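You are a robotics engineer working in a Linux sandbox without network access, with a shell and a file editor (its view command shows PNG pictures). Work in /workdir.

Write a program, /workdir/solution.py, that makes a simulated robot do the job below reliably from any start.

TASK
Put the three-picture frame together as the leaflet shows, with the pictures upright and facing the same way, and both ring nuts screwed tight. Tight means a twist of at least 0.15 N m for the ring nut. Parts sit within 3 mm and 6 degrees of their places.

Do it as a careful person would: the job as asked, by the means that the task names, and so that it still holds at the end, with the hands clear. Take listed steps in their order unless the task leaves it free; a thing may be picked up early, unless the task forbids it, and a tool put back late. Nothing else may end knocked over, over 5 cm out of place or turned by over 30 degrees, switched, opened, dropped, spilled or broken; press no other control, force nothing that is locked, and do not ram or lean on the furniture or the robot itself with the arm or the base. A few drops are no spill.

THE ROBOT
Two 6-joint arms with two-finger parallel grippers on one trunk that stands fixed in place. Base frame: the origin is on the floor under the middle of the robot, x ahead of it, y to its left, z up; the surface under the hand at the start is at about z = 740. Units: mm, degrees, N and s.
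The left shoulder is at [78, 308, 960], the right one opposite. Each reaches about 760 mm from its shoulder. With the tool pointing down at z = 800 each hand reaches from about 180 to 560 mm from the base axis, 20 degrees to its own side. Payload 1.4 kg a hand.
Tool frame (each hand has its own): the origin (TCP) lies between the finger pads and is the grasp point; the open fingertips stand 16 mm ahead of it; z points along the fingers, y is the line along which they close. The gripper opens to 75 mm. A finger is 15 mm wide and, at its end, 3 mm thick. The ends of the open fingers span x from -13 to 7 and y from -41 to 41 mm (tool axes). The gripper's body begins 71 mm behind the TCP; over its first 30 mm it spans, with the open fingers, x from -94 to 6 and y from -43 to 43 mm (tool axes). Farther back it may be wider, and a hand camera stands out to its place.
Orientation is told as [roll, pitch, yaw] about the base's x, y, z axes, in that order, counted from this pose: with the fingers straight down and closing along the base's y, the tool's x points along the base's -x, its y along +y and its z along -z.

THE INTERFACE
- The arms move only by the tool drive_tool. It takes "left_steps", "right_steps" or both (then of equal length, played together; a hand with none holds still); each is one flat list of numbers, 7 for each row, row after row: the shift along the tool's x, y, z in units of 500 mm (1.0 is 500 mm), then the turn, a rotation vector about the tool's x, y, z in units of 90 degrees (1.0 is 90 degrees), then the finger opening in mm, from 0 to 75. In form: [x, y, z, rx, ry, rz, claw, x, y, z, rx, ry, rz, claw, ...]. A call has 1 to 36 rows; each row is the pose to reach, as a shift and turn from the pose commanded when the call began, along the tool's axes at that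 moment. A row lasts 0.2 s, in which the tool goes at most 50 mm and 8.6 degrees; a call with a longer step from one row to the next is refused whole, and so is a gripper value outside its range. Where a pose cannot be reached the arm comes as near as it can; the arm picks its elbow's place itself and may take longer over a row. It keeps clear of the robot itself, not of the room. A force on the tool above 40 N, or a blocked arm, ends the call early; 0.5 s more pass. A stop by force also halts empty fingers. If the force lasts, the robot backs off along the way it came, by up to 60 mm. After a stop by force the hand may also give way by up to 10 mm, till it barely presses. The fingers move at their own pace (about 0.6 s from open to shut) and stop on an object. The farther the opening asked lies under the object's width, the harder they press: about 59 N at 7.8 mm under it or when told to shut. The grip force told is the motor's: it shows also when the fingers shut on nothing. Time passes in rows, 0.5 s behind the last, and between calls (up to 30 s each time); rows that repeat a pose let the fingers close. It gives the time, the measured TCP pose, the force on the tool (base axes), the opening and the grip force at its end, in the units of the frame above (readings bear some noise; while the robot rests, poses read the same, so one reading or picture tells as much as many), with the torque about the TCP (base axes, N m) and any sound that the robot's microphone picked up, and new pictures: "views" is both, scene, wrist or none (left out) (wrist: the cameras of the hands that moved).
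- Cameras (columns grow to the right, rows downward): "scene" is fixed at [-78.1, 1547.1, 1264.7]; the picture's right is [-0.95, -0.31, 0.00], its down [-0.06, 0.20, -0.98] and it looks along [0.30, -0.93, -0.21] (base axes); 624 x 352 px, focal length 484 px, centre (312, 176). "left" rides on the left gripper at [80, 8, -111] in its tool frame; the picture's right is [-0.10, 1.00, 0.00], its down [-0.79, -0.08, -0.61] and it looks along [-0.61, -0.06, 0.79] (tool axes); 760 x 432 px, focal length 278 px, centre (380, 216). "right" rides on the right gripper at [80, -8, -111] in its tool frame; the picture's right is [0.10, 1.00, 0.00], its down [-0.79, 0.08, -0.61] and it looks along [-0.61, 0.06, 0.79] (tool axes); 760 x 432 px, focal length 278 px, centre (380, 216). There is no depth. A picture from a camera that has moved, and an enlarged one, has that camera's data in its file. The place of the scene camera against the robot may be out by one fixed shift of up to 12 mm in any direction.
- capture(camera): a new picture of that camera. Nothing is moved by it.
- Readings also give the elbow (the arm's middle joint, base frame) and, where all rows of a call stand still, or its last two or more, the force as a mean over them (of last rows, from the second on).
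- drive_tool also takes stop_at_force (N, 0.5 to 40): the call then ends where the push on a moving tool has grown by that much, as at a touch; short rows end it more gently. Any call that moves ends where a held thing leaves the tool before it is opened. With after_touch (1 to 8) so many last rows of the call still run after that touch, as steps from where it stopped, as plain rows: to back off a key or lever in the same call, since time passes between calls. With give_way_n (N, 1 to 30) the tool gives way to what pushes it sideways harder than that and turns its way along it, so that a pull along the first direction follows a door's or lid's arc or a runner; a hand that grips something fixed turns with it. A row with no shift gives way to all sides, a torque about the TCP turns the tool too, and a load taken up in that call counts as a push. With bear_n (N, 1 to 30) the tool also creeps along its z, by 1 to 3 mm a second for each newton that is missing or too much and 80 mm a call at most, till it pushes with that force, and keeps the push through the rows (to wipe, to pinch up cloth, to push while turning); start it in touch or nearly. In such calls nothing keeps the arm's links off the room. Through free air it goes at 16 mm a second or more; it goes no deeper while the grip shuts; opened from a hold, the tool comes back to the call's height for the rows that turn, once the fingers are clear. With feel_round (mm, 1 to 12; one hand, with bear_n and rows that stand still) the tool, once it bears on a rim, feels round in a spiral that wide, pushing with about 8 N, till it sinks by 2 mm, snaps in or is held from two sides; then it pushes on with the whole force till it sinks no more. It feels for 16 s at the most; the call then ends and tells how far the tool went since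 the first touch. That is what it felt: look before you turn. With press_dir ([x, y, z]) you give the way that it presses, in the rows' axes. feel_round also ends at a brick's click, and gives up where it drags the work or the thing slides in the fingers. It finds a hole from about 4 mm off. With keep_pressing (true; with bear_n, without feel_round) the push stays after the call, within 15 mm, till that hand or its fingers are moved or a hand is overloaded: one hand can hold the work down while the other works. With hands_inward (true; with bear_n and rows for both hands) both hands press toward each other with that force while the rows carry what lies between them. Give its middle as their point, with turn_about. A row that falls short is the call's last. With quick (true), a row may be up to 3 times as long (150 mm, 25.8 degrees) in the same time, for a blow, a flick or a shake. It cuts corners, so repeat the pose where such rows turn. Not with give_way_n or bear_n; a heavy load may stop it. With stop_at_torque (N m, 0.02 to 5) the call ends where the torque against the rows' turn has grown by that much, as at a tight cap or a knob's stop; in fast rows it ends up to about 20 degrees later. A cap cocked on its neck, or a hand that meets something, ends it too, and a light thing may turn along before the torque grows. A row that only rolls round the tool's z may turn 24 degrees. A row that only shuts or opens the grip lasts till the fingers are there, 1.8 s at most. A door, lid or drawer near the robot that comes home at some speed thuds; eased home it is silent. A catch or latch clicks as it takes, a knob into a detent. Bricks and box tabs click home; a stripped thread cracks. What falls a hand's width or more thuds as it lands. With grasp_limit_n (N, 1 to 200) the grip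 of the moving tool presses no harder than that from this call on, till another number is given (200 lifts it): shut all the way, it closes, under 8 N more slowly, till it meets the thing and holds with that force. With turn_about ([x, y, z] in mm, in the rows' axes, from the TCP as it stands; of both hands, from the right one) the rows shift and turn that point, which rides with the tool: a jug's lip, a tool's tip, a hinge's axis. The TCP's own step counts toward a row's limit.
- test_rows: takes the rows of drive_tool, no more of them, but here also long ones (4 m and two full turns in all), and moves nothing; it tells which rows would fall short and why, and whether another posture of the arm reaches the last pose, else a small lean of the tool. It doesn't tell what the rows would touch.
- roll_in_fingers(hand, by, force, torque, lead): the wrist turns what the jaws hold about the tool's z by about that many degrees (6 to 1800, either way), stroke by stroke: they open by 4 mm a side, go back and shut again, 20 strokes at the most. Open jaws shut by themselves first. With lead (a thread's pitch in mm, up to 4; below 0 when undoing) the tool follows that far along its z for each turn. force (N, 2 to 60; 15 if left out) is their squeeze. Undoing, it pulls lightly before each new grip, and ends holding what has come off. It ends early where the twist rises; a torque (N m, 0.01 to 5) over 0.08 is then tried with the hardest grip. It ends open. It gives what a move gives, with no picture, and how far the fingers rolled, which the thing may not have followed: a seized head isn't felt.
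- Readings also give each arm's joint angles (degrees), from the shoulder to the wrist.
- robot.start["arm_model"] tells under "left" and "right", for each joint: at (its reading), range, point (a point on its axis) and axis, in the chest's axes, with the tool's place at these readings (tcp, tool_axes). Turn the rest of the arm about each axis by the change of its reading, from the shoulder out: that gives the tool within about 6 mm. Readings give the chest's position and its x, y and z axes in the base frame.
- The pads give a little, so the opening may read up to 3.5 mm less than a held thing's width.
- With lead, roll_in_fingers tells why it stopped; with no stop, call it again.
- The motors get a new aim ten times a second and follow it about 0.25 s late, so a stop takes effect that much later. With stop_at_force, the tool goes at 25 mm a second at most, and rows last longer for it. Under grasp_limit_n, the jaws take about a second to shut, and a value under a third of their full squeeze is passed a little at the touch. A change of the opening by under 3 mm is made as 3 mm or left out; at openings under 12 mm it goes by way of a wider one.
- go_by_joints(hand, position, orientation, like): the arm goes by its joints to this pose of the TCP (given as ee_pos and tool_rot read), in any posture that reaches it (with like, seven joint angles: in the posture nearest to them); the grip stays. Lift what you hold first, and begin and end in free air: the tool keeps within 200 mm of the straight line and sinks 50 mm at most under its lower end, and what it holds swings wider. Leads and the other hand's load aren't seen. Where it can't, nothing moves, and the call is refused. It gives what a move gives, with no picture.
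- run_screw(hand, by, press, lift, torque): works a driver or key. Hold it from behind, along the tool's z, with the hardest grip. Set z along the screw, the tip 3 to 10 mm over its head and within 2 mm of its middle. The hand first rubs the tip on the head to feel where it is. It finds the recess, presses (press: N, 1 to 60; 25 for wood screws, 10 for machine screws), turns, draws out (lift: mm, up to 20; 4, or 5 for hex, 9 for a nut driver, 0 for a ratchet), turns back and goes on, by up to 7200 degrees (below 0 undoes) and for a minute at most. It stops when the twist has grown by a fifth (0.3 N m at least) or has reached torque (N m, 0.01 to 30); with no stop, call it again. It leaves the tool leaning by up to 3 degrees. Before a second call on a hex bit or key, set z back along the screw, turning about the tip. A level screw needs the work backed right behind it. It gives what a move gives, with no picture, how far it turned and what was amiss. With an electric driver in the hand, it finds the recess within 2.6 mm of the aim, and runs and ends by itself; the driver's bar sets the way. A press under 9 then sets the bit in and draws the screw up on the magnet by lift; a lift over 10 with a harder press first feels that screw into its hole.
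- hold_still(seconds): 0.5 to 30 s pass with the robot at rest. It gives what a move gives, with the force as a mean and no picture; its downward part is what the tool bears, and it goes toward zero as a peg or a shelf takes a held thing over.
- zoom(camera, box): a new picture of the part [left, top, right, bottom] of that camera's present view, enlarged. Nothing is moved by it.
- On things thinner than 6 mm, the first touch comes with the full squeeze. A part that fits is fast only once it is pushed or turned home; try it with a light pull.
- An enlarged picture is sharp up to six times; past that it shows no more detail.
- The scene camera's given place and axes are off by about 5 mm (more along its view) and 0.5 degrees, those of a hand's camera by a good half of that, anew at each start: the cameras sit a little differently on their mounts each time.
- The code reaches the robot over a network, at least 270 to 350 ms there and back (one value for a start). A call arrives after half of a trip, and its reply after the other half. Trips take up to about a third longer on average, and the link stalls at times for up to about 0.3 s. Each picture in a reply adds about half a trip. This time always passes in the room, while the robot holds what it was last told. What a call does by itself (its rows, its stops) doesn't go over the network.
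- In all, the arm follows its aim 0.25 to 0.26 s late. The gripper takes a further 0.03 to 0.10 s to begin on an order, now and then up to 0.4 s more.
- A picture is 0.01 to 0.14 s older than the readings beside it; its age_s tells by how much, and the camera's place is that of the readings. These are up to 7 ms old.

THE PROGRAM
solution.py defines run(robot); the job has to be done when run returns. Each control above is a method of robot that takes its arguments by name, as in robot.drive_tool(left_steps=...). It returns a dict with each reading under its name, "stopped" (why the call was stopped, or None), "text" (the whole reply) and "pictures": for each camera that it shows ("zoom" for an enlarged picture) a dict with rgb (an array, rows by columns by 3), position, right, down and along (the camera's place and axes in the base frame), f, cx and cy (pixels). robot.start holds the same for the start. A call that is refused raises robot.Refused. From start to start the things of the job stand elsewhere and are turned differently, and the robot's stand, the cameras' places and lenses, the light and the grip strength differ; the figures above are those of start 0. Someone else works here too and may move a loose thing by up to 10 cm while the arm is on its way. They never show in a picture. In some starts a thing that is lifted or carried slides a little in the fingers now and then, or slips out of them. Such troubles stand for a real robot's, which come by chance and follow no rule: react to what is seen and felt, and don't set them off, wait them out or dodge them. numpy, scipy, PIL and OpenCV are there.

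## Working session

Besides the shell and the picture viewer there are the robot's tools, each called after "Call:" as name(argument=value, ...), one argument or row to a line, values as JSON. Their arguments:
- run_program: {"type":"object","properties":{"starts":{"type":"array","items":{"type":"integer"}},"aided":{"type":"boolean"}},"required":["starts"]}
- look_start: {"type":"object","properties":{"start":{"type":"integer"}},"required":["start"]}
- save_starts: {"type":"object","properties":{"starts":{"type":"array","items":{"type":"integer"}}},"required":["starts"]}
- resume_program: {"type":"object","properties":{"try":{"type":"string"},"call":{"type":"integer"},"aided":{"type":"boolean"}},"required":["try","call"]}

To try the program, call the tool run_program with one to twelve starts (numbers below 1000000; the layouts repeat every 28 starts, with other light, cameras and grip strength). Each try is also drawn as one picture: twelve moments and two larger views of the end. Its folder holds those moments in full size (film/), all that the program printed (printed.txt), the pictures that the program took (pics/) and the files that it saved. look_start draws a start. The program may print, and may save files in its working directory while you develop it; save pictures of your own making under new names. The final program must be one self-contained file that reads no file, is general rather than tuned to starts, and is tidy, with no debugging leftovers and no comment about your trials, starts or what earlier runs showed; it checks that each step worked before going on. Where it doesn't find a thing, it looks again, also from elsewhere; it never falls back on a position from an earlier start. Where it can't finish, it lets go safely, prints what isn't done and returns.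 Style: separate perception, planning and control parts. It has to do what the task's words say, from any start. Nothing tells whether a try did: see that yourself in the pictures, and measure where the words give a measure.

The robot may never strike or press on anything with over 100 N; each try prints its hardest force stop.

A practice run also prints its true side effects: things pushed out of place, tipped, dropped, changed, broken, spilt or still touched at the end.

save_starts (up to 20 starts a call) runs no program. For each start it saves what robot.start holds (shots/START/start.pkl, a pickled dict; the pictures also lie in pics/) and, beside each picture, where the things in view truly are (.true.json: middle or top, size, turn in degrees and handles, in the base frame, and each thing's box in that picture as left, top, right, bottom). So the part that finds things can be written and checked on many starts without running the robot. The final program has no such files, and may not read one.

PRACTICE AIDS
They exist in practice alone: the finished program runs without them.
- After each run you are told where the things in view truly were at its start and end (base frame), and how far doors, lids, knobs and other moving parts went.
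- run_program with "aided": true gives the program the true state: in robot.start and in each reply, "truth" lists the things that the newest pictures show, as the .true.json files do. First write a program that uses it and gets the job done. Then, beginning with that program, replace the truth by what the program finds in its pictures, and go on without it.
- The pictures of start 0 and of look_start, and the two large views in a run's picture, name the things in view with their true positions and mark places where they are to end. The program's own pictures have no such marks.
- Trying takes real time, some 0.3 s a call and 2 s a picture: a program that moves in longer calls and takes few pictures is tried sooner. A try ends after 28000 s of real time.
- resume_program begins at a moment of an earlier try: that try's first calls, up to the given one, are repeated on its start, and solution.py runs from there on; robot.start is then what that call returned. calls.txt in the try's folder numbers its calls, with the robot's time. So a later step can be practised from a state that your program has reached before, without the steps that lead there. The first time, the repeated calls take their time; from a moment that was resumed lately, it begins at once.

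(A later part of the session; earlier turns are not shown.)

```bash
cd /workdir && cat src/p90_job.py src/p99_run.py
```

```text
# ======================================================================================================================
# The job
# ======================================================================================================================

PICTURE_PLACES = {"flower": 81.1, "elephant": 0.0, "fish": -81.1}
HOLDER_PLAY = spread(0.35, 0.5, 0.05, 0.03, 0.2, 0.1)
TURNING_FORCE = 30
TIGHT_READING = 0.45


class Assembly(Surveyor):
    """The steps of the leaflet."""

    def __init__(self, robot):
        super().__init__(robot)
        self.foot, self.holder, self.standing, self.nuts, self.pictures = None, None, {}, {}, dict(PICTURE_PLACES)

    def steps(self):
        """What is to be done, in order. The first nut waits just over the head rail, so that it does not lever the
        rail's other end up."""
        return [("finding the parts", self.take_stock),
                *[(f"post {k + 1}", partial(self.set_post, SOCKETS[socket])) for k, socket in enumerate((1, 0, 2, 3))],
                *[(f"picture {k + 1}", self.set_card) for k in range(3)],
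                ("the head rail", self.set_head),
                ("putting on the right ring nut", partial(self.set_nut, -ROD)),
                ("running down the right ring nut", partial(self.screw, -ROD, False)),
                ("putting on the left ring nut", partial(self.set_nut, ROD)),
                ("tightening the left ring nut", partial(self.screw, ROD, True)),
                ("tightening the right ring nut", partial(self.screw, -ROD, True))]

    def attempt(self, step):
        """Does a step, and starts it again after trouble; tells whether it was done."""
        for count in range(5):
            try:
                if count:
                    self.recover(keep=count % 2)
                step()
                return True
            except Trouble as trouble:
                print(f"Trouble: {trouble}.")
                note('TROUBLE c%d' % CALLS[0], trouble); on_trouble(self)
        return False

    def recover(self, keep):
        """Brings the hands clear and the map up to date. With `keep`, what is still in the fingers stays there."""
        thing = self.held()
        if thing and thing.carrier.opening < self.move.grip.width - 9:
            self.world.remove(thing)
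            thing = None
        for hand in sorted(self.hands, key=lambda hand: len(self.planner.load(hand))):
            if not thing or thing.carrier is not hand:
                self.arms[hand].set_jaws(np.clip(hand.opening + 15, 40, WIDEST) if self.arms[hand].jaws < 20 else self.arms[hand].jaws, grasp_limit_n=200)
            self.arms[hand].centre /= 2
            self.world.jolted(hand)
            self.draw_clear(hand)
        if thing:
            self.park(self.other(thing.carrier))
        if thing and (keep or self.caught(thing)):
            return self.check_hold(thing)
        if thing:
            self.put_away(thing)
        for hand in self.hands:
            self.park(hand)
            self.world.distrust(hand)
        if self.foot:
            self.survey()

    def put_away(self, thing):
        """Puts a held thing down on a free spot, or else where it was taken."""
        spots = self.spots(thing, LYING if tilt_of(self.home) > 45 else np.eye(4)) if thing.kind in (POST, NUT) else []
        self.put_down(thing, self.planner.easiest(thing, self.move.grip, [self.home, *spots], 0), self.move.grip.opening)

    def leave(self):
        """Lets go of everything and takes the hands out of the way."""
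        for _ in range(2):
            try:
                thing = self.held()
                for hand in self.hands:
                    if self.arms[hand].jaws < 20 and not (thing and thing.carrier is hand):
                        self.arms[hand].set_jaws(60)
                    self.draw_clear(hand)
                if thing and self.caught(thing):
                    self.let_go(thing, self.move.grip.opening)
                elif thing:
                    self.put_away(thing)
                for hand in self.hands:
                    self.park(hand)
                return
            except Trouble as trouble:
                print(f"Trouble: {trouble}.")

    def part(self, kind):
        """The loose things of a kind; only the one in the fingers if there is one."""
        things = self.loose(kind)
        if not things:
            raise Trouble(f"no {kind.name} is to be seen")
        return [thing for thing in things if thing.carrier] or things

    def take_stock(self):
        for hand in self.hands:
            self.park(hand)
            self.calibrate(hand)
        self.survey()
        if not self.every(FOOT):
            raise Trouble("the foot rail is not to be seen")
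        foot = self.every(FOOT)[0]
        for hand in self.hands:
            for slant in (0.7, 0.1):
                side = SENSE[hand.side]
                self.go(hand, self.planner.viewpoint(hand, foot.pose[:3, 3] - (0, 60 * side, 0), 260, (0.5, slant * side, -1)))
                self.eyes[hand].fit(self.eyes[hand].shoot(), foot)
            self.park(hand)
        self.foot, self.holder = foot, self.every(HOLDER)[0]
        self.world.hand_over(self.holder, None)
        self.world.put(foot, np.eye(4), HOLDER_PLAY, self.holder)
        report(self)

    def spots(self, thing, rest=np.eye(4)):
        """Free places, near the holder and in the trays, where a thing may be put down to take it anew."""
        places = [self.foot.pose @ shift(x, y, TABLE - RAIL_TOP) for x, y in ((-105, -70), (-105, 0), (-105, 70), (110, 0))]
        places += [tray.pose @ shift(x, y, 5) for tray in self.every(TRAY) if tray.pose[1, 3] > 0 for x, y in ((20, 5), (110, 5))]
        along, step = (range(-140, 141, 35), 180) if thing.kind is HEAD else ((0,), 45)
        free = self.planner.clearance(stack(places), lattice(0, along, 36, 32), [thing]) > 0
        return [place @ turn(2, yaw) @ rest for place in stack(places)[free] for yaw in range(0, 360, step)]

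    def bumped(self, hand):
        """After a touch on the frame, which has some play in its holder."""
        self.world.jolted(hand)
        self.world.put(self.foot, np.eye(4), HOLDER_PLAY, self.holder)

    def watch(self, thing, frames, others, sights=()):
        """Sets up two views of the place on the frame where a held thing is to go in: the holding hand's and one
        across it, or else the free hand's along two sights. Returns two ways to look from them: at the thing
        in the fingers, and at the thing let go."""
        hand, watcher = thing.carrier, self.other(thing.carrier)
        frames = [apply(self.foot.pose, corners_of(box)) for box in frames]
        point, lookouts = np.mean(frames, (0, 1)), [] if sights else [Lookout(hand, None)]
        across = unit(np.cross(point - hand.camera[:3, 3], EZ))
        for wanted in sights or [np.array([across, -across]) - 0.4 * EZ]:
            for room in (18, 45):
                with suppress(Trouble):
                    joints = self.planner.viewpoint(watcher, frames, 270 if sights else 230, wanted, room)
                    self.go(watcher, joints)
                    lookouts.append(Lookout(watcher, joints))
                    note('  view', unit(point - hand.camera[:3, 3]), point - watcher.camera[:3, 3], 'q', hand.joints)
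                    break
            shot = self.eyes[watcher].shoot()
            for body in others:
                self.eyes[watcher].fit(shot, body)
        shot = self.eyes[hand].shoot()
        for body in others:
            self.eyes[hand].fit(shot, body)
        return (partial(self.check_hold, thing, *others, lookouts=lookouts, frames=frames),
                partial(self.look_from, lookouts, frames, thing, *others))

    def set_post(self, y):
        """Tips a post so that a corner dips into the socket, slides that into the socket's corner, and rights it."""
        foot, outer = self.foot, abs(y) > 100
        grips = post_grips(outer)
        hovering = stack([np.eye(4), shift(z=20) @ turn(1, -6), shift(z=20) @ turn(1, 6)])
        seats = [foot.pose @ shift(0, y, -SOCKET_DEPTH) @ hovering @ turn(2, yaw) for yaw in (0, 180)]
        loose = self.part(POST)
        costs = [self.planner.next_move(post, grips, seats, (), self.shunned).cost for post in loose]
        post = loose[np.argmin(np.minimum(costs, 2) + [np.linalg.norm(post.pose[:3, 3] - seats[0][0, :3, 3]) / 1000 for post in loose])]
        move = self.fetch(post, grips, seats, self.spots(post))
        hand, facing = move.hand, turn(2, 0 if (inv(foot.pose) @ move.place)[0, 0] > 0 else 180)
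        seat = shift(0, y, -SOCKET_DEPTH) @ facing
        side = -np.sign(y) if outer else SENSE[hand.side]
        corner = np.array([10, 9 * side, 0])

        def tipped(dx, dy, height, tilt=6):
            return shift(dx, y + side * dy, height) @ pose(corner) @ turn(1, tilt) @ turn(0, -side * tilt) @ pose(-corner) @ facing

        def press(*stroke):
            self.lower(post, foot, [tipped(*step) for step in stroke], apply(facing, corner))
            note('    corner', stroke[-1], corner_at(), offset(foot.pose @ seat, post.pose)[3:], np.array(LOG[-1]['F']))

        def corner_at():
            return (apply(inv(foot.pose) @ post.pose @ facing, corner) - corner - (0, y, 0)) * (1, side, 1)

        self.carry(post, foot.pose @ shift(z=28) @ tipped(-3, -3, 0))
        look, _ = self.watch(post, [((-12, y - 25, -10), (12, y + 25, 75))], [foot])
        for _ in range(5):
            self.peck(post, foot, tipped(-3, -3, 0), apply(facing, [corner]), look, (1.3, 1.3), 4)
            push = np.full(2, 2.0)
            for _ in range(3):
                press((*push, corner_at()[2] - 2.5))
                if corner_at()[2] < -3.5 or corner_at()[:2].max() > 3.5 or corner_at()[:2].min() > -0.3:
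                    break
                push += 3 * (corner_at()[:2] < -0.3)
            if corner_at()[:2].max() < 3.5:
                press((*push, -8, 3))
                press((*push / 2, -12, 0), (0, 0, -13, 0))
            self.bumped(hand)
            look()
            note('  seen', offset(foot.pose @ seat, post.pose))
            if offset(foot.pose @ seat, post.pose)[2] < 3.5:
                break
            self.arms[hand].glide(shift(z=22) @ hand.pose, pace=8, learn=0)
        else:
            raise Trouble("the post does not go into its socket")
        self.let_go(post, 29 if outer and move.grip.width < 19 else move.grip.opening, foot)
        self.look(hand, post, foot)
        note('POST', y, offset(foot.pose @ seat, post.pose), truth_of('grooved post', post.pose[:3, 3] + (0, 0, 43)))
        self.world.put(post, seat, spread(0.25, 0.25, 0.1, 0.1, 0.1, 1.0), foot)
        self.standing[y] = post

    def sway(self, post):
        """Posts stand loosely in their sockets; one that is touched may lean."""
        upright = next(shift(0, y, -SOCKET_DEPTH) for y, other in self.standing.items() if other is post)
        self.world.put(post, upright @ turn(2, 0 if post.place[0, 0] > 0 else 180), spread(0.25, 0.25, 0.1, 2.5, 2.5, 1.0), self.foot)

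    def set_card(self):
        """Sets the nearest picture where the leaflet has it."""
        card = min(self.part(CARD), key=lambda card: card.pose[0, 3])
        name = min(self.pictures, key=lambda name: abs(wrap(card.hue - ART_HUES[name])))
        foot, top, y = self.foot, 86 - SOCKET_DEPTH, self.pictures[name]
        posts = [self.standing[s] for s in SOCKETS if abs(s - y) < 45]
        move = self.fetch(card, card_grips(), [foot.pose @ shift(0, y, np.array([32, top + 12]))])
        hand, corners = move.hand, np.array([(0, -35, 0), (0, 35, 0)], float)

        def in_grooves():
            for post in posts:
                self.sway(post)
            look()
            gaps = []
            for post in posts:
                edge = apply(inv(post.pose) @ card.pose, [(0, 35 * np.sign(post.place[1, 3] - y), z) for z in (0, 70)])
                gaps.append(edge[0] + (edge[1] - edge[0]) * (86 - edge[0, 2]) / (edge[1, 2] - edge[0, 2]))
                gaps[-1][2] = edge[0, 2] - 86
            note('  grooves', *gaps, *[offset(foot.pose, p.pose @ turn(2, 0 if p.place[0, 0] > 0 else 180))[3:5] for p in posts])
            return np.all(np.abs(gaps)[:, :2] < (2.5, 8.2)) and np.max(np.array(gaps)[:, 2]) < -1.5

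        self.carry(card, foot.pose @ shift(0, y, top + 24))
        look, _ = self.watch(card, [((-10, y - 50, top - 30), (10, y + 50, top + 70))], [foot, *posts])
        for tries in range(8):
            look()
            a, b = (apply(inv(foot.pose) @ post.pose, (0, 0, 86)) for post in posts)
            mouth = shift(*(a + b)[:2] / 2, top) @ turn(2, np.degrees(np.arctan2(a[0] - b[0], b[1] - a[1])))
            note('  mouth', a, b)
            self.peck(card, foot, mouth, corners, look, (0.5, 0.4), 4.5, tries)
            if in_grooves():
                self.lower(card, foot, [shift(0, y, top - 16)])
                if in_grooves():
                    break
            self.lower(card, foot, [shift(0, y, top + 20)], pace=8)
        else:
            raise Trouble("the picture does not go into the grooves")
        self.arms[hand].glide(foot.pose @ shift(0, y, 33) @ inv(card.place), pace=5, learn=0)
        note('card in', offset(foot.pose @ shift(0, y, 0), card.pose))
        del self.pictures[name]
        self.let_go(card, move.grip.opening, foot)
        self.world.put(card, shift(0, y, 0), spread(0.6, 0.6, 3, 0.3, 0.5, 0.7), foot)
        for post in posts:
            self.sway(post)
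        self.look(hand, card, foot, *posts)
        note('CARD', y, offset(foot.pose @ shift(0, y, 0), card.pose), *[offset(foot.pose, p.pose @ turn(2, 0 if p.place[0, 0] > 0 else 180))[3:5] for p in posts])

    def set_head(self):
        foot, head = self.foot, self.part(HEAD)[0]
        move = self.fetch(head, head_grips(), [foot.pose @ shift(z=np.array([70, 120])) @ turn(2, yaw) for yaw in (0, 180)], self.spots(head))
        hand, facing = move.hand, turn(2, 0 if (inv(foot.pose) @ move.place)[0, 0] > 0 else 180)
        side, holes = -SENSE[hand.side], np.array([(0, -ROD, 0), (0, ROD, 0)])

        def heights():
            self.bumped(hand)
            look()
            note('  ends', *(apply(inv(foot.pose) @ head.pose @ facing, holes) - holes))
            return apply(inv(foot.pose) @ head.pose, holes)[:, 2]

        self.carry(head, foot.pose @ shift(z=ROD_TOP + 25) @ facing)
        self.check_hold(head, foot)
        look, look_after = self.watch(head, [((-17, y - 25, 0), (17, y + 25, 125)) for y in (-125, 125)], [foot],
                                      [(1, 0.7 * side, -0.5), (-0.35, side, -0.6)])
        self.world.loosen(head, spread(0, 12, 0, 0, 0, 0))
        look()
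        for tries in range(8):
            self.peck(head, foot, shift(z=ROD_TOP) @ facing, holes, look, (0.9, 0.7), 9, tries)
            top = heights().max()
            if top < ROD_TOP - 1.7:
                break
            self.lower(head, foot, [shift(z=ROD_TOP + 20) @ facing], pace=8)
        else:
            raise Trouble("the head rail does not go onto the rods")
        for level, stroke in ((89, (92, 82)), (HEAD_SEAT + 1.7, (82, 65))):
            for dx, dy in ((0, 0), (-2, 0), (2, 0), (0, 3), (0, -3), (-2, 3), (-2, -3), (2, 3), (2, -3)):
                if top > level:
                    self.lower(head, foot, [shift(dx, dy, z) @ facing for z in stroke])
                    top = heights().max()
            if top > level:
                raise Trouble("the head rail does not go down onto the posts")
        self.let_go(head, move.grip.opening, foot)
        look_after()
        note('  ends after', *(apply(inv(foot.pose) @ head.pose @ facing, holes) - holes))
        self.world.put(head, shift(z=HEAD_SEAT) @ facing, spread(0.6, 0.6, 0.15, 0.04, 0.3, 0.2), foot)

    def set_nut(self, y):
        """Slips a nut over the tip of a rod, as far as the thread, where it stays by itself."""
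        nut = min(self.part(NUT), key=lambda nut: nut.pose[0, 3])
        if nut.carrier is None:
            nut = self.inspect(nut)
        foot, top, lying = self.foot, shift(0, y, ROD_TOP), tilt_of(nut.pose) > 45
        goals = [foot.pose @ top @ shift(z=np.array([-5, 12])) @ turn(2, yaw) for yaw in range(0, 360, 20)]
        move = self.fetch(nut, lying_nut_grips() if lying else standing_nut_grips(), goals, self.spots(nut, LYING if lying else np.eye(4)))
        hand, mouth = move.hand, top @ turn(2, yaw_of(inv(foot.pose) @ move.place))

        def sunk():
            self.bumped(hand)
            look()
            note('  nut at', offset(foot.pose @ mouth, nut.pose))
            miss = (inv(foot.pose @ top) @ nut.pose)[:3, 3]
            return np.hypot(*miss[:2]), -miss[2]

        self.carry(nut, foot.pose @ shift(z=25) @ mouth)
        look, look_after = self.watch(nut, [((-12, y - 18, 55), (12, y + 18, 140))], [foot, *self.every(HEAD)])
        for tries in range(8):
            rate = self.peck(nut, foot, mouth, np.zeros((1, 3)), look, (0.6, 0.6), 5, tries)
            aside, depth = sunk()
            for _ in range(3):
                if depth < 3.8 and aside < 1 + 0.6 * depth:
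                    self.arms[hand].dip(3.5 * rate)
                    aside, depth = sunk()
            if aside < 3.5 and depth > 3.0:
                break
            self.lower(nut, foot, [shift(z=16) @ mouth])
        else:
            raise Trouble("the ring nut does not go onto the rod")
        self.let_go(nut, move.grip.opening, foot)
        self.world.put(nut, shift(0, y, THREAD_START) @ turn(2, yaw_of(nut.place)), spread(0.2, 0.2, 1, 2, 2, 10), foot)
        if not any(look_after()):
            self.world.remove(nut)
            raise Trouble("the ring nut has not stayed on the rod")
        self.nuts[y] = nut
        note('NUT ON', nut.place[:3, 3], truth_of('ring nut', nut.pose[:3, 3]))

    def best_swing(self, nut):
        """The hand, the grip and the yaws, clockwise, of the longest easy stroke about a nut's axis."""
        axis, yaws, options = pose(nut.pose[:3, 3]), np.arange(270.0, -271, -5), []
        for hand, lean in itertools.product(self.hands, (10, 15, 20, 25, 30, 35)):
            tools = shift(z=np.array([3.0, -8]))[:, None] @ axis @ turn(2, yaws) @ turning_grip(0, lean).tool
            easy = yaws[strain(hand.joints_for(tools)).max(0) < 0.4]
            for run in np.split(easy, np.flatnonzero(np.diff(easy) < -5) + 1):
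                options.append((min(len(run) * 5, 185) - 2.5 * lean, hand, turning_grip(0, lean), run[max(0, len(run) - 37) // 2:][:37]))
        return max(options, key=lambda option: option[0])[1:]

    def screw(self, y, tighten):
        """Runs a nut down stroke by stroke, till it is just over the head rail or, with `tighten`, till it is tight."""
        foot, nut = self.foot, self.nuts[y]
        hand, grip, yaws = self.best_swing(nut)
        arm, eye = self.arms[hand], self.eyes[hand]
        note('swing', hand.side, yaws[0], yaws[-1], 180 - tilt_of(grip.tool))

        def tools(yaws):
            return foot.pose @ shift(0, y, nut.place[2, 3]) @ turn(2, yaws) @ grip.tool

        def swing(yaws, learn=0.0):
            return arm.follow(hand.joints_for(tools(yaws)), learn)[hand.side + "_moment"][2]

        def look(turned=0.0):
            shot = eye.shoot(apply(foot.pose, lattice((-12, 12), (y - 20, y + 20), (70, 130))))
            for body in (foot, *self.every(HEAD)):
                eye.fit(shot, body)
            place, supports = shift(0, y, nut.place[2, 3] + turned * THREAD_PITCH / 360) @ turn(2, yaw_of(nut.place) + turned), {}
            for slip, give in itertools.product((0, 45, -45, 90), (0.4, 2.0)):
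                if max(supports.values(), default=0) < 0.7:
                    self.world.put(nut, place @ turn(2, slip), spread(0.25, 0.25, give, 0.7, 0.7, 18), foot)
                    fit = eye.trial(shot, nut)
                    supports[slip, give] = fit.support * fit.found
            slip, give = max(supports, key=supports.get)
            self.world.put(nut, place @ turn(2, slip), spread(0.25, 0.25, give, 0.7, 0.7, 18), foot)
            if not eye.fit(shot, nut).found:
                raise Trouble("the ring nut is not seen on its rod")
            note('  nut z %.2f' % nut.place[2, 3], 'slip %.0f' % yaw_of(inv(place) @ nut.place), len(supports), truth_of('ring nut', nut.pose[:3, 3]), truth_of('head rail', nut.pose[:3, 3]))
            return wrap(yaw_of(inv(place) @ nut.place), 180)

        def stroke(free):
            """Turns the nut through the first `free` yaws, and to tighten it on by small steps.
            Returns the number of yaws gone through and the highest twist read."""
            done, twist = 1, 0.0
            arm.set_jaws(0, grasp_limit_n=200 if tighten and free < len(yaws) else TURNING_FORCE)
            while done < (len(yaws) if tighten else free) and twist < TIGHT_READING and hand.opening > 12:
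                try:
                    twist = max(twist, swing(yaws[done:max(free, done + 2)]))
                    done = min(max(free, done + 2), len(yaws))
                    note('    twist', yaws[done - 1], twist, hand.opening)
                except Trouble:
                    done = max(np.abs(hand.joints_for(tools(yaws), loosely=True) - hand.joints).max(1).argmin(), done) + 1
            arm.set_jaws(grip.opening)
            self.bumped(hand)
            return done, twist

        self.park(self.other(hand))
        arm.set_jaws(grip.opening, 1)
        middle = len(yaws) // 2
        self.go(hand, hand.joints_for(tools(yaws[middle]) @ shift(z=-45)))
        for back in (15, 0):
            look()
            arm.glide(tools(yaws[middle]) @ shift(z=-back), learn=0.7)
        swing(yaws[middle::-1], 0.4)
        look()
        done = 1
        for _ in range(45):
            free = np.count_nonzero(yaws >= yaws[0] - (nut.place[2, 3] - HEAD_TOP - 0.8) / THREAD_PITCH * 360)
            if free < 8 and not tighten:
                break
            if done > 1:
                swing(yaws[done - 1::-1], 0.4)
            done, twist = stroke(free)
            slip = look(yaws[done - 1] - yaws[0])
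            if nut.place[2, 3] < HEAD_TOP + 1.5 and (twist >= TIGHT_READING or twist >= 0.75 * TIGHT_READING and abs(slip) > 25):
                break
        else:
            raise Trouble("the ring nut does not run down its rod")
        swing(np.linspace(yaws[done - 1], yaws[middle], abs(done - 1 - middle) + 1))
        arm.glide(tools(yaws[middle]) @ shift(z=-45), pace=10, learn=0)
        arm.set_jaws(grip.opening, 1, grasp_limit_n=200)
def run(robot):
    job = Assembly(robot)
    steps = job.steps()
    while steps and job.attempt(steps[0][1]):
        step_done(job, steps[0][0])
        steps.pop(0)
    job.leave()
    print("Not done: " + "; ".join(name for name, _ in steps) + "." if steps else "The frame is put together.")
```

```bash
cd /workdir && cat src/dev_base.py src/dev_truth.py src/dev_full.py; cat nt; ls dev; sed -n 100,140p src/p20_fit.py
```

```text
import pickle, traceback, time
np.set_printoptions(precision=2, suppress=True, linewidth=200)
VIEWS = []; NOTES = []
def note(*a):
    NOTES.append(' '.join(str(x) for x in a))
_fit = Eye.fit
def fit_logged(self, shot, body, shape=None, *a, **k):
    seen, _, doubt = self.world.expect(body, self.hand); bl = self.world.blockers(self.hand, body); t0 = time.process_time()
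    f = _fit(self, shot, body, shape, *a, **k)
    name = 'fingers' if isinstance(body, Hand) else body.kind.name
    if not hasattr(shot, 'jpg'): shot.jpg = cv2.imencode('.jpg', shot.rgb[..., ::-1], [1, 97, cv2.IMWRITE_JPEG_SAMPLING_FACTOR, cv2.IMWRITE_JPEG_SAMPLING_FACTOR_444])[1]
    VIEWS.append(dict(jpg=shot.jpg, f=shot.f, cx=shot.centre[0] + .5, cy=shot.centre[1] + .5, name=name, side=self.hand.side, expected=seen, doubt=doubt, blockers=bl,
                      seen=f.seen, support=f.support, found=f.found, opening=self.hand.opening, camera=self.hand.camera, reading=self.hand.reading.copy(), call=CALLS[0]))
    note('  v%d' % (len(VIEWS) - 1), self.hand.side[0], name, 'z%.1f' % (shot.f / 278), 'sup %.2f' % f.support, f.pieces, '' if f.found else 'LOST', offset(seen, f.seen), 'sd', np.sqrt(np.diag(doubt)).round(1), '%.1fs' % (time.process_time() - t0))
    return f
Eye.fit = fit_logged
CALLS = [0]; TRUTH = {}
_call = Link.call
def call_logged(self, control, **k):
    CALLS[0] += 1
    r = _call(self, control, **k)
    if r.get('truth'): TRUTH['last'] = r['truth']
    if r.get('stopped'): note('STOP', CALLS[0], r['stopped'][:110])
    for key in r:
        if not key.startswith(('left_', 'right_', 'chest', 'time', 'text', 'truth', 'pictures', 'stopped')) and 'allow' not in key and key != 'taken' and control != 'zoom': note('KEY', CALLS[0], key, str(r[key])[:150])
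    return r
Link.call = call_logged
def dump():
    pickle.dump(VIEWS, open('views.pkl', 'wb')); open('notes.txt', 'w').write('\n'.join(NOTES) + '\n')
def truths(robot):
    T = {}
    for t in robot.start['truth']: T.setdefault(t['name'], []).append(t)
    return T
def true_pose(t, kind, sign=1):
    return pose(t['centre']) @ turn(2, t['yaw'] + 90) @ turn(1, sign * t['tilt']) @ pose(-kind.middle)
LOG = []
_send = Arm.send
def send_logged(self, poses, jaws=None, **options):
    r = _send(self, poses, jaws, **options); s = self.side
    LOG.append(dict(call=CALLS[0], side=s, cmd=self.commanded.copy(), q=self.hand.reading.copy(), F=r[s + '_force'], M=r[s + '_moment'], w=r[s + '_grip_width'], g=r[s + '_gripper_force'], t=r['time']))
    return r
Arm.send = send_logged
_dump = dump
def dump():
    _dump(); pickle.dump(LOG, open('log.pkl', 'wb'))
np.set_printoptions(formatter={'float_kind': lambda x: '%.2f' % x})
def note(*a): NOTES.append(' '.join('%.2f' % x if isinstance(x, float) else str(x) for x in a))
def truth_survey(w):
    seen = {}
    for h in w.hands: w.park(h); w.calibrate(h)
    for h in w.hands:
        for x, y in ((450, 260), (520, 60)):
            w.go(h, w.planner.viewpoint(h, np.array([x, -SENSE[h.side] * y, 750.]), 400, room=150)); w.eyes[h].shoot()
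            for t in TRUTH['last']: seen[t['name'], tuple(t['centre'])] = t
        w.park(h)
    W = w.world; w.posts, w.nuts, w.cards, w.trays = [], [], {}, []
    for (n, c), t in seen.items():
        if n == 'foot rail': w.foot = W.add(FOOT, shift(c[0], c[1], RAIL_TOP), spread(2, 2, .3, .1, .1, .5))
        flat = spread(2, 2, .3, .3, .3, 3)
        if n == 'grooved post': w.posts.append(W.add(POST, true_pose(t, POST), flat)); W.add(COLLAR, np.eye(4), 1e-4 * np.eye(6), w.posts[-1])
        if n.endswith('picture'): w.cards[n.split()[1]] = o = W.add(CARD, true_pose(t, CARD), flat); W.add(STAND, np.eye(4), 1e-4 * np.eye(6), o)
        if n == 'head rail': w.head = W.add(HEAD, true_pose(t, HEAD) @ turn(2, 0), flat)
        if n == 'ring nut': w.nuts.append(W.add(NUT, true_pose(t, NUT, -1) @ turn(2, 180), spread([2] * 3, [4] * 3)))
        if n.endswith('tray'): w.trays.append(W.add(TRAY, shift(c[0], c[1], TABLE) @ turn(2, t['yaw'] + 90), np.eye(6)))
        if n == 'frame post tray':
            for y in (-40, 50): W.add(PEG, shift(70, y, 5), np.eye(6), w.trays[-1])
        if n == 'picture frame leaflet': W.add(Kind('leaflet', None, [((-70, -215, 0), (70, 215, 270))]), shift(c[0], c[1], TABLE) @ turn(2, t['yaw'] + 90), np.eye(6))
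def truth_of(name, near):
    c = [t for t in TRUTH.get('last', []) if t['name'] == name]
    t = min(c, key=lambda t: np.linalg.norm(np.array(t['centre']) - near)) if c else None
    return t and (t['centre'], t['yaw'], t['tilt'])
import copy
class _P(pickle.Pickler):
    def persistent_id(self, o):
        if isinstance(o, Kind): return ('kind', o.name, o.bounds)
        if o is ROBOT[0]: return ('robot',)
        if isinstance(o, type) and globals().get(o.__name__) is o: return ('class', o.__name__)
class _U(pickle.Unpickler):
    def persistent_load(self, p):
        if p[0] == 'robot': return ROBOT[0]
        if p[0] == 'class': return globals()[p[1]]
        return next((k for k in globals().values() if isinstance(k, Kind) and k.name == p[1]), None) or Kind(p[1], None, p[2])
ROBOT = [None]
def checkpoint(w, name):
    ROBOT[0] = w.link.robot; note('CHECKPOINT', name, 'call', CALLS[0])
    with open(name + '.pkl', 'wb') as f: _P(f).dump((w, CALLS[0]))
def restore(robot, blob):
    import io, base64, zlib
    ROBOT[0] = robot; w, CALLS[0] = _U(io.BytesIO(zlib.decompress(base64.b64decode(blob)))).load(); return w
SCORE = [0]
NAMES = {'foot rail': 'foot rail', 'leaflet': 'leaflet', 'tray': 'tray', 'head rail': 'head rail', 'post': 'grooved post', 'picture': ' picture', 'ring nut': 'ring nut'}
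def note_discovery(hand, kind, shot, ground, fit, fits, seen, blockers):
    shot.jpg = cv2.imencode('.jpg', shot.rgb[..., ::-1], [1, 97, cv2.IMWRITE_JPEG_SAMPLING_FACTOR, cv2.IMWRITE_JPEG_SAMPLING_FACTOR_444])[1]
    VIEWS.append(dict(jpg=shot.jpg, f=shot.f, cx=shot.centre[0] + .5, cy=shot.centre[1] + .5, name=kind.name, side=hand.side, expected=inv(hand.camera) @ ground @ CLUES[kind].rests[0], doubt=np.eye(6), blockers=blockers,
                      seen=fit.seen, support=fit.support, found=True, opening=hand.opening, camera=hand.camera, reading=hand.reading.copy(), call=CALLS[0], ground=ground))
    tr = [t for t in TRUTH.get('last', []) if t['name'].endswith(NAMES[kind.name])]
    t = min(tr, key=lambda t: np.hypot(*(ground[:2, 3] - t['centre'][:2]))) if tr else None
    note('D v%d' % (len(VIEWS) - 1), hand.side[0], kind.name, 'score %.2f' % SCORE[0], '' if fit.found else 'LOST', 'sup', np.sort([f.support for f in fits])[::-1][:3], fit.pieces, 'at %d,%d' % tuple(ground[:2, 3]),
         'tilt %.0f' % tilt_of(seen), 'dz %.0f' % (seen[2, 3] - ground[2, 3]), 'true %.0f' % np.hypot(*(ground[:2, 3] - t['centre'][:2])) if t else '')
ALL = {}
_call2 = Link.call
def call_truth(self, control, **k):
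    r = _call2(self, control, **k)
    for t in r.get('truth') or []: ALL[t['name'], tuple(t['centre'])] = t
    return r
Link.call = call_truth
def report(w):
    for th in w.world.things:
        if th.kind.name in NAMES:
            c = apply(th.pose, th.kind.middle); tr = [t for t in ALL.values() if t['name'].endswith(NAMES[th.kind.name])]
            t = min(tr, key=lambda t: np.hypot(*(c[:2] - t['centre'][:2]))) if tr else None
            if t: note('R', th.kind.name, c - t['centre'], 'yaw %.0f' % wrap(yaw_of(th.pose) - t['yaw'] - 90, 180), 'tilt %.0f/%d' % (tilt_of(th.pose), t['tilt']), t['name'][:14] if th.kind is CARD else '', '%.0f' % th.hue if th.kind is CARD else '')
            else: note('R', th.kind.name, c, yaw_of(th.pose))
    note('R missing', [k.name for k in w.missing()])

_run = run
def step_done(job, name):
    note('DONE c%d' % CALLS[0], 't%d' % LOG[-1]['t'], name); checkpoint(job, 'c%d' % CALLS[0]); NOTES.pop(); dump_notes()
def on_trouble(job): pass
def dump_notes(): open('notes.txt', 'w').write('\n'.join(NOTES) + '\n')
def run(robot):
    try: _run(robot)
    except Exception: traceback.print_exc(); note('CRASH', traceback.format_exc()[-300:])
    finally: dump()
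#!/bin/bash
for d in "$@"; do echo "== $d"; grep -v '^  v.*\] sd' runs/$d/notes.txt | cut -c1-${W:-130}; done
arm0.py
big.py
body.py
ck.py
clue.py
comb.py
crop.py
cue0.py
cue1.py
e1.py
e2.py
e3.py
e4.py
e5.py
headbias.py
honest.py
kin.py
lag.py
lay.py
nutplan.py
obs.pkl
off1.py
off2.py
off3.py
off4.py
p_fit.py
p_geom.py
plan.py
plan2.py
pnp.pkl
pnp.txt
reach.py
reach2.py
sub.py
t1.py
t2.py
t3.py
t4.py
t5.py
t6.py
t7.py
t8.py
t9.py
tr.py
trimstat.py
    def outline(self, eye):
        """The edges seen from this point: their ends, ordered so that the outside lies to the left, and their tints."""
        ends, faces, tints, creases, flat = self._edge_table
        facing = np.einsum("nfi,ni->nf", faces, unit(eye - ends.mean(1)))
        both = ~flat & (facing.min(1) > 0.02)
        tints = np.where(both, creases, tints)
        keep = np.where(flat, facing[:, 0] > 0.1, facing.max(1) > 0.02) & (tints != NONE)
        ends, out, tints = ends[keep], np.where((flat | both)[:, None], faces[:, 1], faces.sum(1))[keep], tints[keep]
        if self.cylinders:
            axes, radii, kinds = (np.array(column) for column in zip(*self.cylinders))
            along, toward = unit(axes[:, 1] - axes[:, 0]), eye - axes[:, 0]
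            toward = toward - along * (along * toward).sum(1, keepdims=True)
            near = np.minimum(radii / np.linalg.norm(toward, axis=1), 0.99)[:, None]
            for sign in (-1, 1):
                aside = radii[:, None] * (near * unit(toward) + sign * np.sqrt(1 - near ** 2) * np.cross(along, unit(toward)))
                ends, out, tints = np.r_[ends, axes + aside[:, None]], np.r_[out, aside], np.r_[tints, kinds]
        ordered = (np.cross(ends[:, 1] - ends[:, 0], ends[:, 0] - eye) * out).sum(1) > 0
        return np.where(ordered[:, None, None], ends, ends[:, ::-1]), tints


def hidden(points, blockers):
    """Which points, given in the camera, lie behind one of the blockers: (pose in the camera, boxes, growth)."""
    result = np.zeros(len(points), bool)
    for seen, boxes, grow in blockers:
        back = inv(seen)
        eye, ray = back[:3, 3], back[:3, :3] @ points.T
        ray = np.where(np.abs(ray) < 1e-6, 1e-6, ray)[:, None]
        a, b = (boxes[:, 0] - grow - eye).T[..., None] / ray, (boxes[:, 1] + grow - eye).T[..., None] / ray
        enter, leave = np.minimum(a, b).max(0), np.maximum(a, b).min(0)
        result |= ((enter < leave) & (enter < 1) & (enter > 0)).any(0)
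    return result


def visible_pieces(shape, seen, shot, blockers, length=None):
    """Cuts the outline of a shape, at the pose `seen` in the camera, into pieces of about `length` pixels."""
    length = length or 14 * (shot.f / 278) ** 0.5
    ends, tints = shape.outline(inv(seen)[:3, 3])
    rays = unit(apply(seen, ends))
    span = shot.f * np.linalg.norm(np.cross(rays[:, 0], rays[:, 1]), axis=1)
    counts = np.where(span > 3, np.minimum(span // length + 1, 200), 0).astype(int)
    edge = np.repeat(np.arange(len(ends)), counts)
```

Call:
run_program(
  starts=[1,3,12,14,15,16,18,19],
  aided=true,
)

```text
start 1: the program ran to its end; ended at 840 s after 457 calls; force stops 0; side effects: none; picture: runs/036_start1/film.png
truly, at the start (base frame, mm): grooved post middle [360.0, 314.0, 788.0], turned -94.0 degrees; grooved post middle [355.0, 224.0, 788.0], turned -94.0 degrees; grooved post middle [430.0, 310.0, 788.0], turned -94.0 degrees; grooved post middle [424.0, 220.0, 788.0], turned -94.0 degrees; small flower picture middle [445.0, -454.0, 780.0], turned -85.0 degrees; small elephant picture middle [346.0, -462.0, 780.0], turned -85.0 degrees; small fish picture middle [545.0, -445.0, 780.0], turned -85.0 degrees; head rail middle [437.0, -356.0, 753.0], turned 5.0 degrees; ring nut middle [551.0, 104.0, 746.0], turned 113.0 degrees; ring nut middle [606.0, 214.0, 753.0], turned 155.0 degrees; foot rail middle [465.0, -80.0, 815.0], turned -90.0 degrees; frame holder middle [465.0, -80.0, 753.0], turned -90.0 degrees; frame post tray middle [457.0, 258.0, 748.0], turned -94.0 degrees; small picture tray middle [442.0, -418.0, 749.0], turned -85.0 degrees
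truly, at the end (base frame, mm): grooved post middle [465.0, 42.0, 810.0], turned -89.0 degrees; grooved post middle [465.0, -120.0, 810.0], turned 90.0 degrees; grooved post middle [466.0, -39.0, 810.0], turned -90.0 degrees; grooved post middle [465.0, -201.0, 810.0], turned 89.0 degrees; small flower picture middle [465.0, 2.0, 812.0], turned -90.0 degrees; small elephant picture middle [465.0, -79.0, 812.0], turned -89.0 degrees; small fish picture middle [466.0, -161.0, 812.0], turned -90.0 degrees; head rail middle [428.0, -359.0, 753.0], turned 4.0 degrees; ring nut middle [551.0, 104.0, 746.0], turned 113.0 degrees; ring nut middle [606.0, 214.0, 753.0], turned 155.0 degrees; small picture tray middle [442.0, -418.0, 749.0], turned -85.0 degrees; frame post tray middle [457.0, 258.0, 748.0], turned -94.0 degrees
Trouble: the head rail is not seen where it should be.
Trouble: the head rail is not seen where it should be.
Trouble: the head rail is not seen where it should be.
Trouble: the head rail is not seen where it should be.
Trouble: the head rail is not seen where it should be.
Not done: the head rail; putting on the right ring nut; running down the right ring nut; putting on the left ring nut; tightening the left ring nut; tightening the right ring nut.

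start 3: the program ran to its end; ended at 1027 s after 541 calls; force stops 0; side effects: none; picture: runs/036_start3/film.png
truly, at the start (base frame, mm): grooved post middle [286.0, 301.0, 788.0], turned -75.0 degrees; grooved post middle [310.0, 214.0, 788.0], turned -75.0 degrees; grooved post middle [354.0, 319.0, 788.0], turned -75.0 degrees; grooved post middle [377.0, 232.0, 788.0], turned -75.0 degrees; small flower picture middle [378.0, -449.0, 780.0], turned -92.0 degrees; small elephant picture middle [278.0, -445.0, 780.0], turned -92.0 degrees; small fish picture middle [478.0, -452.0, 780.0], turned -92.0 degrees; head rail middle [381.0, -351.0, 753.0], turned -2.0 degrees; ring nut middle [554.0, 254.0, 754.0], turned 110.0 degrees; ring nut middle [528.0, 298.0, 751.0], turned -66.0 degrees; small picture tray middle [379.0, -413.0, 749.0], turned -92.0 degrees; frame post tray middle [396.0, 278.0, 748.0], turned -75.0 degrees
truly, at the end (base frame, mm): grooved post middle [415.0, 42.0, 810.0], turned -90.0 degrees; grooved post middle [415.0, -120.0, 810.0], turned 90.0 degrees; grooved post middle [415.0, -39.0, 810.0], turned -90.0 degrees; grooved post middle [415.0, -201.0, 810.0], turned 90.0 degrees; small flower picture middle [416.0, 1.0, 812.0], turned -90.0 degrees; small elephant picture middle [415.0, -79.0, 812.0], turned -90.0 degrees; small fish picture middle [415.0, -160.0, 812.0], turned -90.0 degrees; head rail middle [374.0, -352.0, 753.0], turned -3.0 degrees; ring nut middle [554.0, 254.0, 754.0], turned 110.0 degrees; ring nut middle [527.0, 298.0, 751.0], turned -66.0 degrees; small picture tray middle [380.0, -413.0, 749.0], turned -92.0 degrees; frame post tray middle [396.0, 278.0, 748.0], turned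 -75.0 degrees; foot rail middle [415.0, -79.0, 815.0], turned -90.0 degrees
Trouble: the head rail is not seen where it should be.
Trouble: the head rail is not seen where it should be.
Trouble: no way was found to take the head rail.
Trouble: the head rail is not seen where it should be.
Trouble: the head rail is not seen where it should be.
Not done: the head rail; putting on the right ring nut; running down the right ring nut; putting on the left ring nut; tightening the left ring nut; tightening the right ring nut.

start 12: the program ran to its end; ended at 849 s after 474 calls; force stops 0; side effects: none; picture: runs/036_start12/film.png
truly, at the start (base frame, mm): grooved post middle [392.0, 292.0, 788.0], turned -93.0 degrees; grooved post middle [387.0, 202.0, 788.0], turned -93.0 degrees; grooved post middle [461.0, 289.0, 788.0], turned -93.0 degrees; grooved post middle [457.0, 199.0, 788.0], turned -93.0 degrees; small flower picture middle [493.0, -476.0, 780.0], turned -90.0 degrees; small elephant picture middle [393.0, -476.0, 780.0], turned -90.0 degrees; small fish picture middle [593.0, -476.0, 780.0], turned -90.0 degrees; head rail middle [493.0, -378.0, 753.0], turned 0.0 degrees; ring nut middle [622.0, 204.0, 751.0], turned 82.0 degrees; ring nut middle [637.0, 62.0, 746.0], turned 117.0 degrees; small picture tray middle [493.0, -440.0, 749.0], turned -90.0 degrees; frame post tray middle [489.0, 237.0, 748.0], turned -93.0 degrees
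truly, at the end (base frame, mm): grooved post middle [516.0, -8.0, 810.0], turned -90.0 degrees; grooved post middle [515.0, -171.0, 810.0], turned -90.0 degrees; grooved post middle [515.0, -90.0, 810.0], turned -90.0 degrees; grooved post middle [515.0, -251.0, 810.0], turned -90.0 degrees; small flower picture middle [516.0, -49.0, 812.0], turned -90.0 degrees; small elephant picture middle [515.0, -130.0, 812.0], turned -90.0 degrees; small fish picture middle [515.0, -211.0, 812.0], turned -90.0 degrees; head rail middle [491.0, -381.0, 753.0], turned -1.0 degrees; ring nut middle [622.0, 204.0, 751.0], turned 82.0 degrees; ring nut middle [637.0, 62.0, 746.0], turned 117.0 degrees; small picture tray middle [493.0, -440.0, 749.0], turned -90.0 degrees; frame post tray middle [489.0, 237.0, 748.0], turned -93.0 degrees
Trouble: the head rail is not seen where it should be.
Trouble: the head rail is not seen where it should be.
Trouble: the head rail is not seen where it should be.
Trouble: the head rail is not seen where it should be.
Trouble: the head rail is not seen where it should be.
Not done: the head rail; putting on the right ring nut; running down the right ring nut; putting on the left ring nut; tightening the left ring nut; tightening the right ring nut.

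start 14: the program ran to its end; ended at 783 s after 428 calls; force stops 0; side effects: none; picture: runs/036_start14/film.png
truly, at the start (base frame, mm): grooved post middle [346.0, 418.0, 788.0], turned -94.0 degrees; grooved post middle [339.0, 329.0, 788.0], turned -94.0 degrees; grooved post middle [416.0, 413.0, 788.0], turned -94.0 degrees; grooved post middle [409.0, 324.0, 788.0], turned -94.0 degrees; small flower picture middle [448.0, -342.0, 780.0], turned -86.0 degrees; small elephant picture middle [348.0, -350.0, 780.0], turned -86.0 degrees; small fish picture middle [548.0, -334.0, 780.0], turned -86.0 degrees; head rail middle [440.0, -244.0, 753.0], turned 4.0 degrees; ring nut middle [514.0, 356.0, 751.0], turned 161.0 degrees; ring nut middle [633.0, 201.0, 746.0], turned 7.0 degrees; foot rail middle [465.0, 20.0, 815.0], turned -90.0 degrees; frame holder middle [465.0, 20.0, 753.0], turned -90.0 degrees; frame post tray middle [442.0, 361.0, 748.0], turned -94.0 degrees; small picture tray middle [445.0, -306.0, 749.0], turned -86.0 degrees
truly, at the end (base frame, mm): grooved post middle [465.0, 60.0, 810.0], turned -91.0 degrees; grooved post middle [466.0, 141.0, 810.0], turned 90.0 degrees; grooved post middle [465.0, -21.0, 810.0], turned -90.0 degrees; grooved post middle [465.0, -102.0, 810.0], turned 90.0 degrees; small flower picture middle [465.0, 100.0, 812.0], turned -90.0 degrees; small elephant picture middle [465.0, 20.0, 812.0], turned -90.0 degrees; small fish picture middle [465.0, -61.0, 812.0], turned -90.0 degrees; head rail middle [434.0, -247.0, 753.0], turned 3.0 degrees; ring nut middle [514.0, 356.0, 751.0], turned 161.0 degrees; ring nut middle [633.0, 201.0, 746.0], turned 7.0 degrees; frame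 post tray middle [442.0, 361.0, 748.0], turned -94.0 degrees; small picture tray middle [445.0, -306.0, 749.0], turned -86.0 degrees
Trouble: the head rail is not seen where it should be.
Trouble: the head rail is not seen where it should be.
Trouble: the head rail is not seen where it should be.
Trouble: the head rail is not seen where it should be.
Trouble: the head rail is not seen where it should be.
Not done: the head rail; putting on the right ring nut; running down the right ring nut; putting on the left ring nut; tightening the left ring nut; tightening the right ring nut.

start 15: the program ran to its end; ended at 771 s after 450 calls; force stops 0; side effects: none; picture: runs/036_start15/film.png
truly, at the start (base frame, mm): grooved post middle [308.0, 389.0, 788.0], turned -92.0 degrees; grooved post middle [305.0, 299.0, 788.0], turned -92.0 degrees; grooved post middle [377.0, 387.0, 788.0], turned -92.0 degrees; grooved post middle [375.0, 297.0, 788.0], turned -92.0 degrees; small flower picture middle [405.0, -356.0, 780.0], turned -83.0 degrees; small elephant picture middle [305.0, -369.0, 780.0], turned -83.0 degrees; small fish picture middle [504.0, -344.0, 780.0], turned -83.0 degrees; head rail middle [392.0, -259.0, 753.0], turned 7.0 degrees; ring nut middle [556.0, 331.0, 752.0], turned 172.0 degrees; ring nut middle [522.0, 264.0, 751.0], turned -16.0 degrees; small picture tray middle [400.0, -321.0, 749.0], turned -83.0 degrees; frame post tray middle [406.0, 336.0, 748.0], turned -92.0 degrees
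truly, at the end (base frame, mm): grooved post middle [415.0, 60.0, 810.0], turned -90.0 degrees; grooved post middle [415.0, 141.0, 810.0], turned 90.0 degrees; grooved post middle [415.0, -102.0, 810.0], turned 90.0 degrees; grooved post middle [415.0, -21.0, 810.0], turned -90.0 degrees; small flower picture middle [415.0, 101.0, 812.0], turned -90.0 degrees; small elephant picture middle [415.0, 20.0, 812.0], turned -90.0 degrees; small fish picture middle [415.0, -61.0, 812.0], turned -90.0 degrees; head rail middle [388.0, -261.0, 753.0], turned 6.0 degrees; ring nut middle [556.0, 331.0, 752.0], turned 172.0 degrees; ring nut middle [522.0, 264.0, 751.0], turned -16.0 degrees; frame post tray middle [406.0, 336.0, 748.0], turned -92.0 degrees; small picture tray middle [400.0, -321.0, 749.0], turned -83.0 degrees
Trouble: the head rail is not seen where it should be.
Trouble: the head rail is not seen where it should be.
Trouble: the head rail is not seen where it should be.
Trouble: the head rail is not seen where it should be.
Trouble: the head rail is not seen where it should be.
Not done: the head rail; putting on the right ring nut; running down the right ring nut; putting on the left ring nut; tightening the left ring nut; tightening the right ring nut.

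start 16: the program ran to its end; ended at 972 s after 502 calls; force stops 0; side effects: none; picture: runs/036_start16/film.png
truly, at the start (base frame, mm): grooved post middle [343.0, 262.0, 788.0], turned -99.0 degrees; grooved post middle [330.0, 173.0, 788.0], turned -99.0 degrees; grooved post middle [412.0, 252.0, 788.0], turned -99.0 degrees; grooved post middle [399.0, 163.0, 788.0], turned -99.0 degrees; small flower picture middle [445.0, -507.0, 780.0], turned -85.0 degrees; small elephant picture middle [346.0, -516.0, 780.0], turned -85.0 degrees; small fish picture middle [545.0, -498.0, 780.0], turned -85.0 degrees; head rail middle [437.0, -410.0, 753.0], turned 5.0 degrees; ring nut middle [636.0, 195.0, 746.0], turned 2.0 degrees; ring nut middle [519.0, 127.0, 751.0], turned -53.0 degrees; small picture tray middle [442.0, -471.0, 749.0], turned -85.0 degrees; frame post tray middle [434.0, 198.0, 748.0], turned -99.0 degrees
truly, at the end (base frame, mm): grooved post middle [465.0, -8.0, 810.0], turned -90.0 degrees; grooved post middle [465.0, -170.0, 810.0], turned -90.0 degrees; grooved post middle [465.0, -89.0, 810.0], turned -90.0 degrees; grooved post middle [465.0, -251.0, 810.0], turned -90.0 degrees; small flower picture middle [466.0, -49.0, 812.0], turned -90.0 degrees; small elephant picture middle [465.0, -130.0, 812.0], turned -90.0 degrees; small fish picture middle [465.0, -210.0, 812.0], turned -90.0 degrees; head rail middle [429.0, -411.0, 753.0], turned 5.0 degrees; ring nut middle [636.0, 195.0, 746.0], turned 2.0 degrees; ring nut middle [519.0, 127.0, 751.0], turned -53.0 degrees; small picture tray middle [442.0, -471.0, 749.0], turned -85.0 degrees; frame post tray middle [434.0, 198.0, 748.0], turned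 -98.0 degrees; foot rail middle [465.0, -130.0, 815.0], turned -90.0 degrees; frame holder middle [465.0, -130.0, 753.0], turned -90.0 degrees
Trouble: the head rail is not seen where it should be.
Trouble: the head rail is not seen where it should be.
Trouble: the head rail is not seen where it should be.
Trouble: the head rail is not seen where it should be.
Trouble: the head rail is not seen where it should be.
Not done: the head rail; putting on the right ring nut; running down the right ring nut; putting on the left ring nut; tightening the left ring nut; tightening the right ring nut.

start 18: the program ran to its end; ended at 888 s after 488 calls; force stops 0; side effects: none; picture: runs/036_start18/film.png
truly, at the start (base frame, mm): grooved post middle [329.0, 283.0, 788.0], turned -94.0 degrees; grooved post middle [323.0, 193.0, 788.0], turned -94.0 degrees; grooved post middle [399.0, 278.0, 788.0], turned -94.0 degrees; grooved post middle [393.0, 188.0, 788.0], turned -94.0 degrees; small flower picture middle [442.0, -442.0, 780.0], turned -87.0 degrees; small elephant picture middle [342.0, -447.0, 780.0], turned -87.0 degrees; small fish picture middle [542.0, -437.0, 780.0], turned -87.0 degrees; head rail middle [437.0, -344.0, 753.0], turned 3.0 degrees; ring nut middle [531.0, 192.0, 751.0], turned -121.0 degrees; ring nut middle [560.0, 275.0, 751.0], turned 39.0 degrees; foot rail middle [465.0, -80.0, 815.0], turned -90.0 degrees; frame holder middle [465.0, -80.0, 753.0], turned -90.0 degrees; frame post tray middle [426.0, 226.0, 748.0], turned -94.0 degrees; small picture tray middle [440.0, -406.0, 749.0], turned -87.0 degrees
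truly, at the end (base frame, mm): grooved post middle [465.0, 42.0, 810.0], turned -89.0 degrees; grooved post middle [465.0, -120.0, 810.0], turned 90.0 degrees; grooved post middle [466.0, -39.0, 810.0], turned -90.0 degrees; grooved post middle [466.0, -201.0, 810.0], turned 90.0 degrees; small flower picture middle [466.0, 2.0, 812.0], turned -90.0 degrees; small elephant picture middle [465.0, -79.0, 812.0], turned -91.0 degrees; small fish picture middle [465.0, -161.0, 812.0], turned -89.0 degrees; head rail middle [426.0, -346.0, 756.0], turned 2.0 degrees; ring nut middle [530.0, 192.0, 751.0], turned -121.0 degrees; ring nut middle [560.0, 275.0, 751.0], turned 39.0 degrees; small picture tray middle [440.0, -406.0, 749.0], turned -87.0 degrees; frame post tray middle [425.0, 226.0, 748.0], turned -94.0 degrees
Trouble: the head rail is not seen where it should be.
Trouble: the head rail is not seen where it should be.
Trouble: the head rail is not seen where it should be.
Trouble: the head rail is not seen where it should be.
Trouble: the head rail is not seen where it should be.
Not done: the head rail; putting on the right ring nut; running down the right ring nut; putting on the left ring nut; tightening the left ring nut; tightening the right ring nut.

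start 19: the program ran to its end; ended at 784 s after 444 calls; force stops 0; side effects: none; picture: runs/036_start19/film.png
truly, at the start (base frame, mm): grooved post middle [299.0, 474.0, 788.0], turned -98.0 degrees; grooved post middle [286.0, 385.0, 788.0], turned -98.0 degrees; grooved post middle [368.0, 464.0, 788.0], turned -98.0 degrees; grooved post middle [356.0, 375.0, 788.0], turned -98.0 degrees; small flower picture middle [397.0, -298.0, 780.0], turned -94.0 degrees; small elephant picture middle [298.0, -292.0, 780.0], turned -94.0 degrees; small fish picture middle [497.0, -305.0, 780.0], turned -94.0 degrees; head rail middle [404.0, -201.0, 753.0], turned -4.0 degrees; ring nut middle [509.0, 369.0, 751.0], turned 108.0 degrees; ring nut middle [473.0, 418.0, 751.0], turned 118.0 degrees; small picture tray middle [400.0, -263.0, 749.0], turned -94.0 degrees; frame post tray middle [391.0, 411.0, 748.0], turned -98.0 degrees
truly, at the end (base frame, mm): grooved post middle [415.0, 110.0, 810.0], turned -90.0 degrees; grooved post middle [415.0, 191.0, 810.0], turned 91.0 degrees; grooved post middle [415.0, -52.0, 810.0], turned -90.0 degrees; grooved post middle [415.0, 29.0, 810.0], turned -90.0 degrees; small flower picture middle [415.0, 150.0, 812.0], turned -90.0 degrees; small elephant picture middle [415.0, 70.0, 812.0], turned -89.0 degrees; small fish picture middle [415.0, -11.0, 812.0], turned -90.0 degrees; head rail middle [397.0, -204.0, 753.0], turned -4.0 degrees; ring nut middle [509.0, 368.0, 751.0], turned 108.0 degrees; ring nut middle [473.0, 418.0, 751.0], turned 118.0 degrees; frame post tray middle [391.0, 411.0, 748.0], turned -98.0 degrees; small picture tray middle [400.0, -262.0, 749.0], turned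 -94.0 degrees; foot rail middle [415.0, 70.0, 815.0], turned -90.0 degrees
Trouble: the head rail is not seen where it should be.
Trouble: the head rail is not seen where it should be.
Trouble: the head rail is not seen where it should be.
Trouble: the head rail is not seen where it should be.
Trouble: the head rail is not seen where it should be.
Not done: the head rail; putting on the right ring nut; running down the right ring nut; putting on the left ring nut; tightening the left ring nut; tightening the right ring nut.
```

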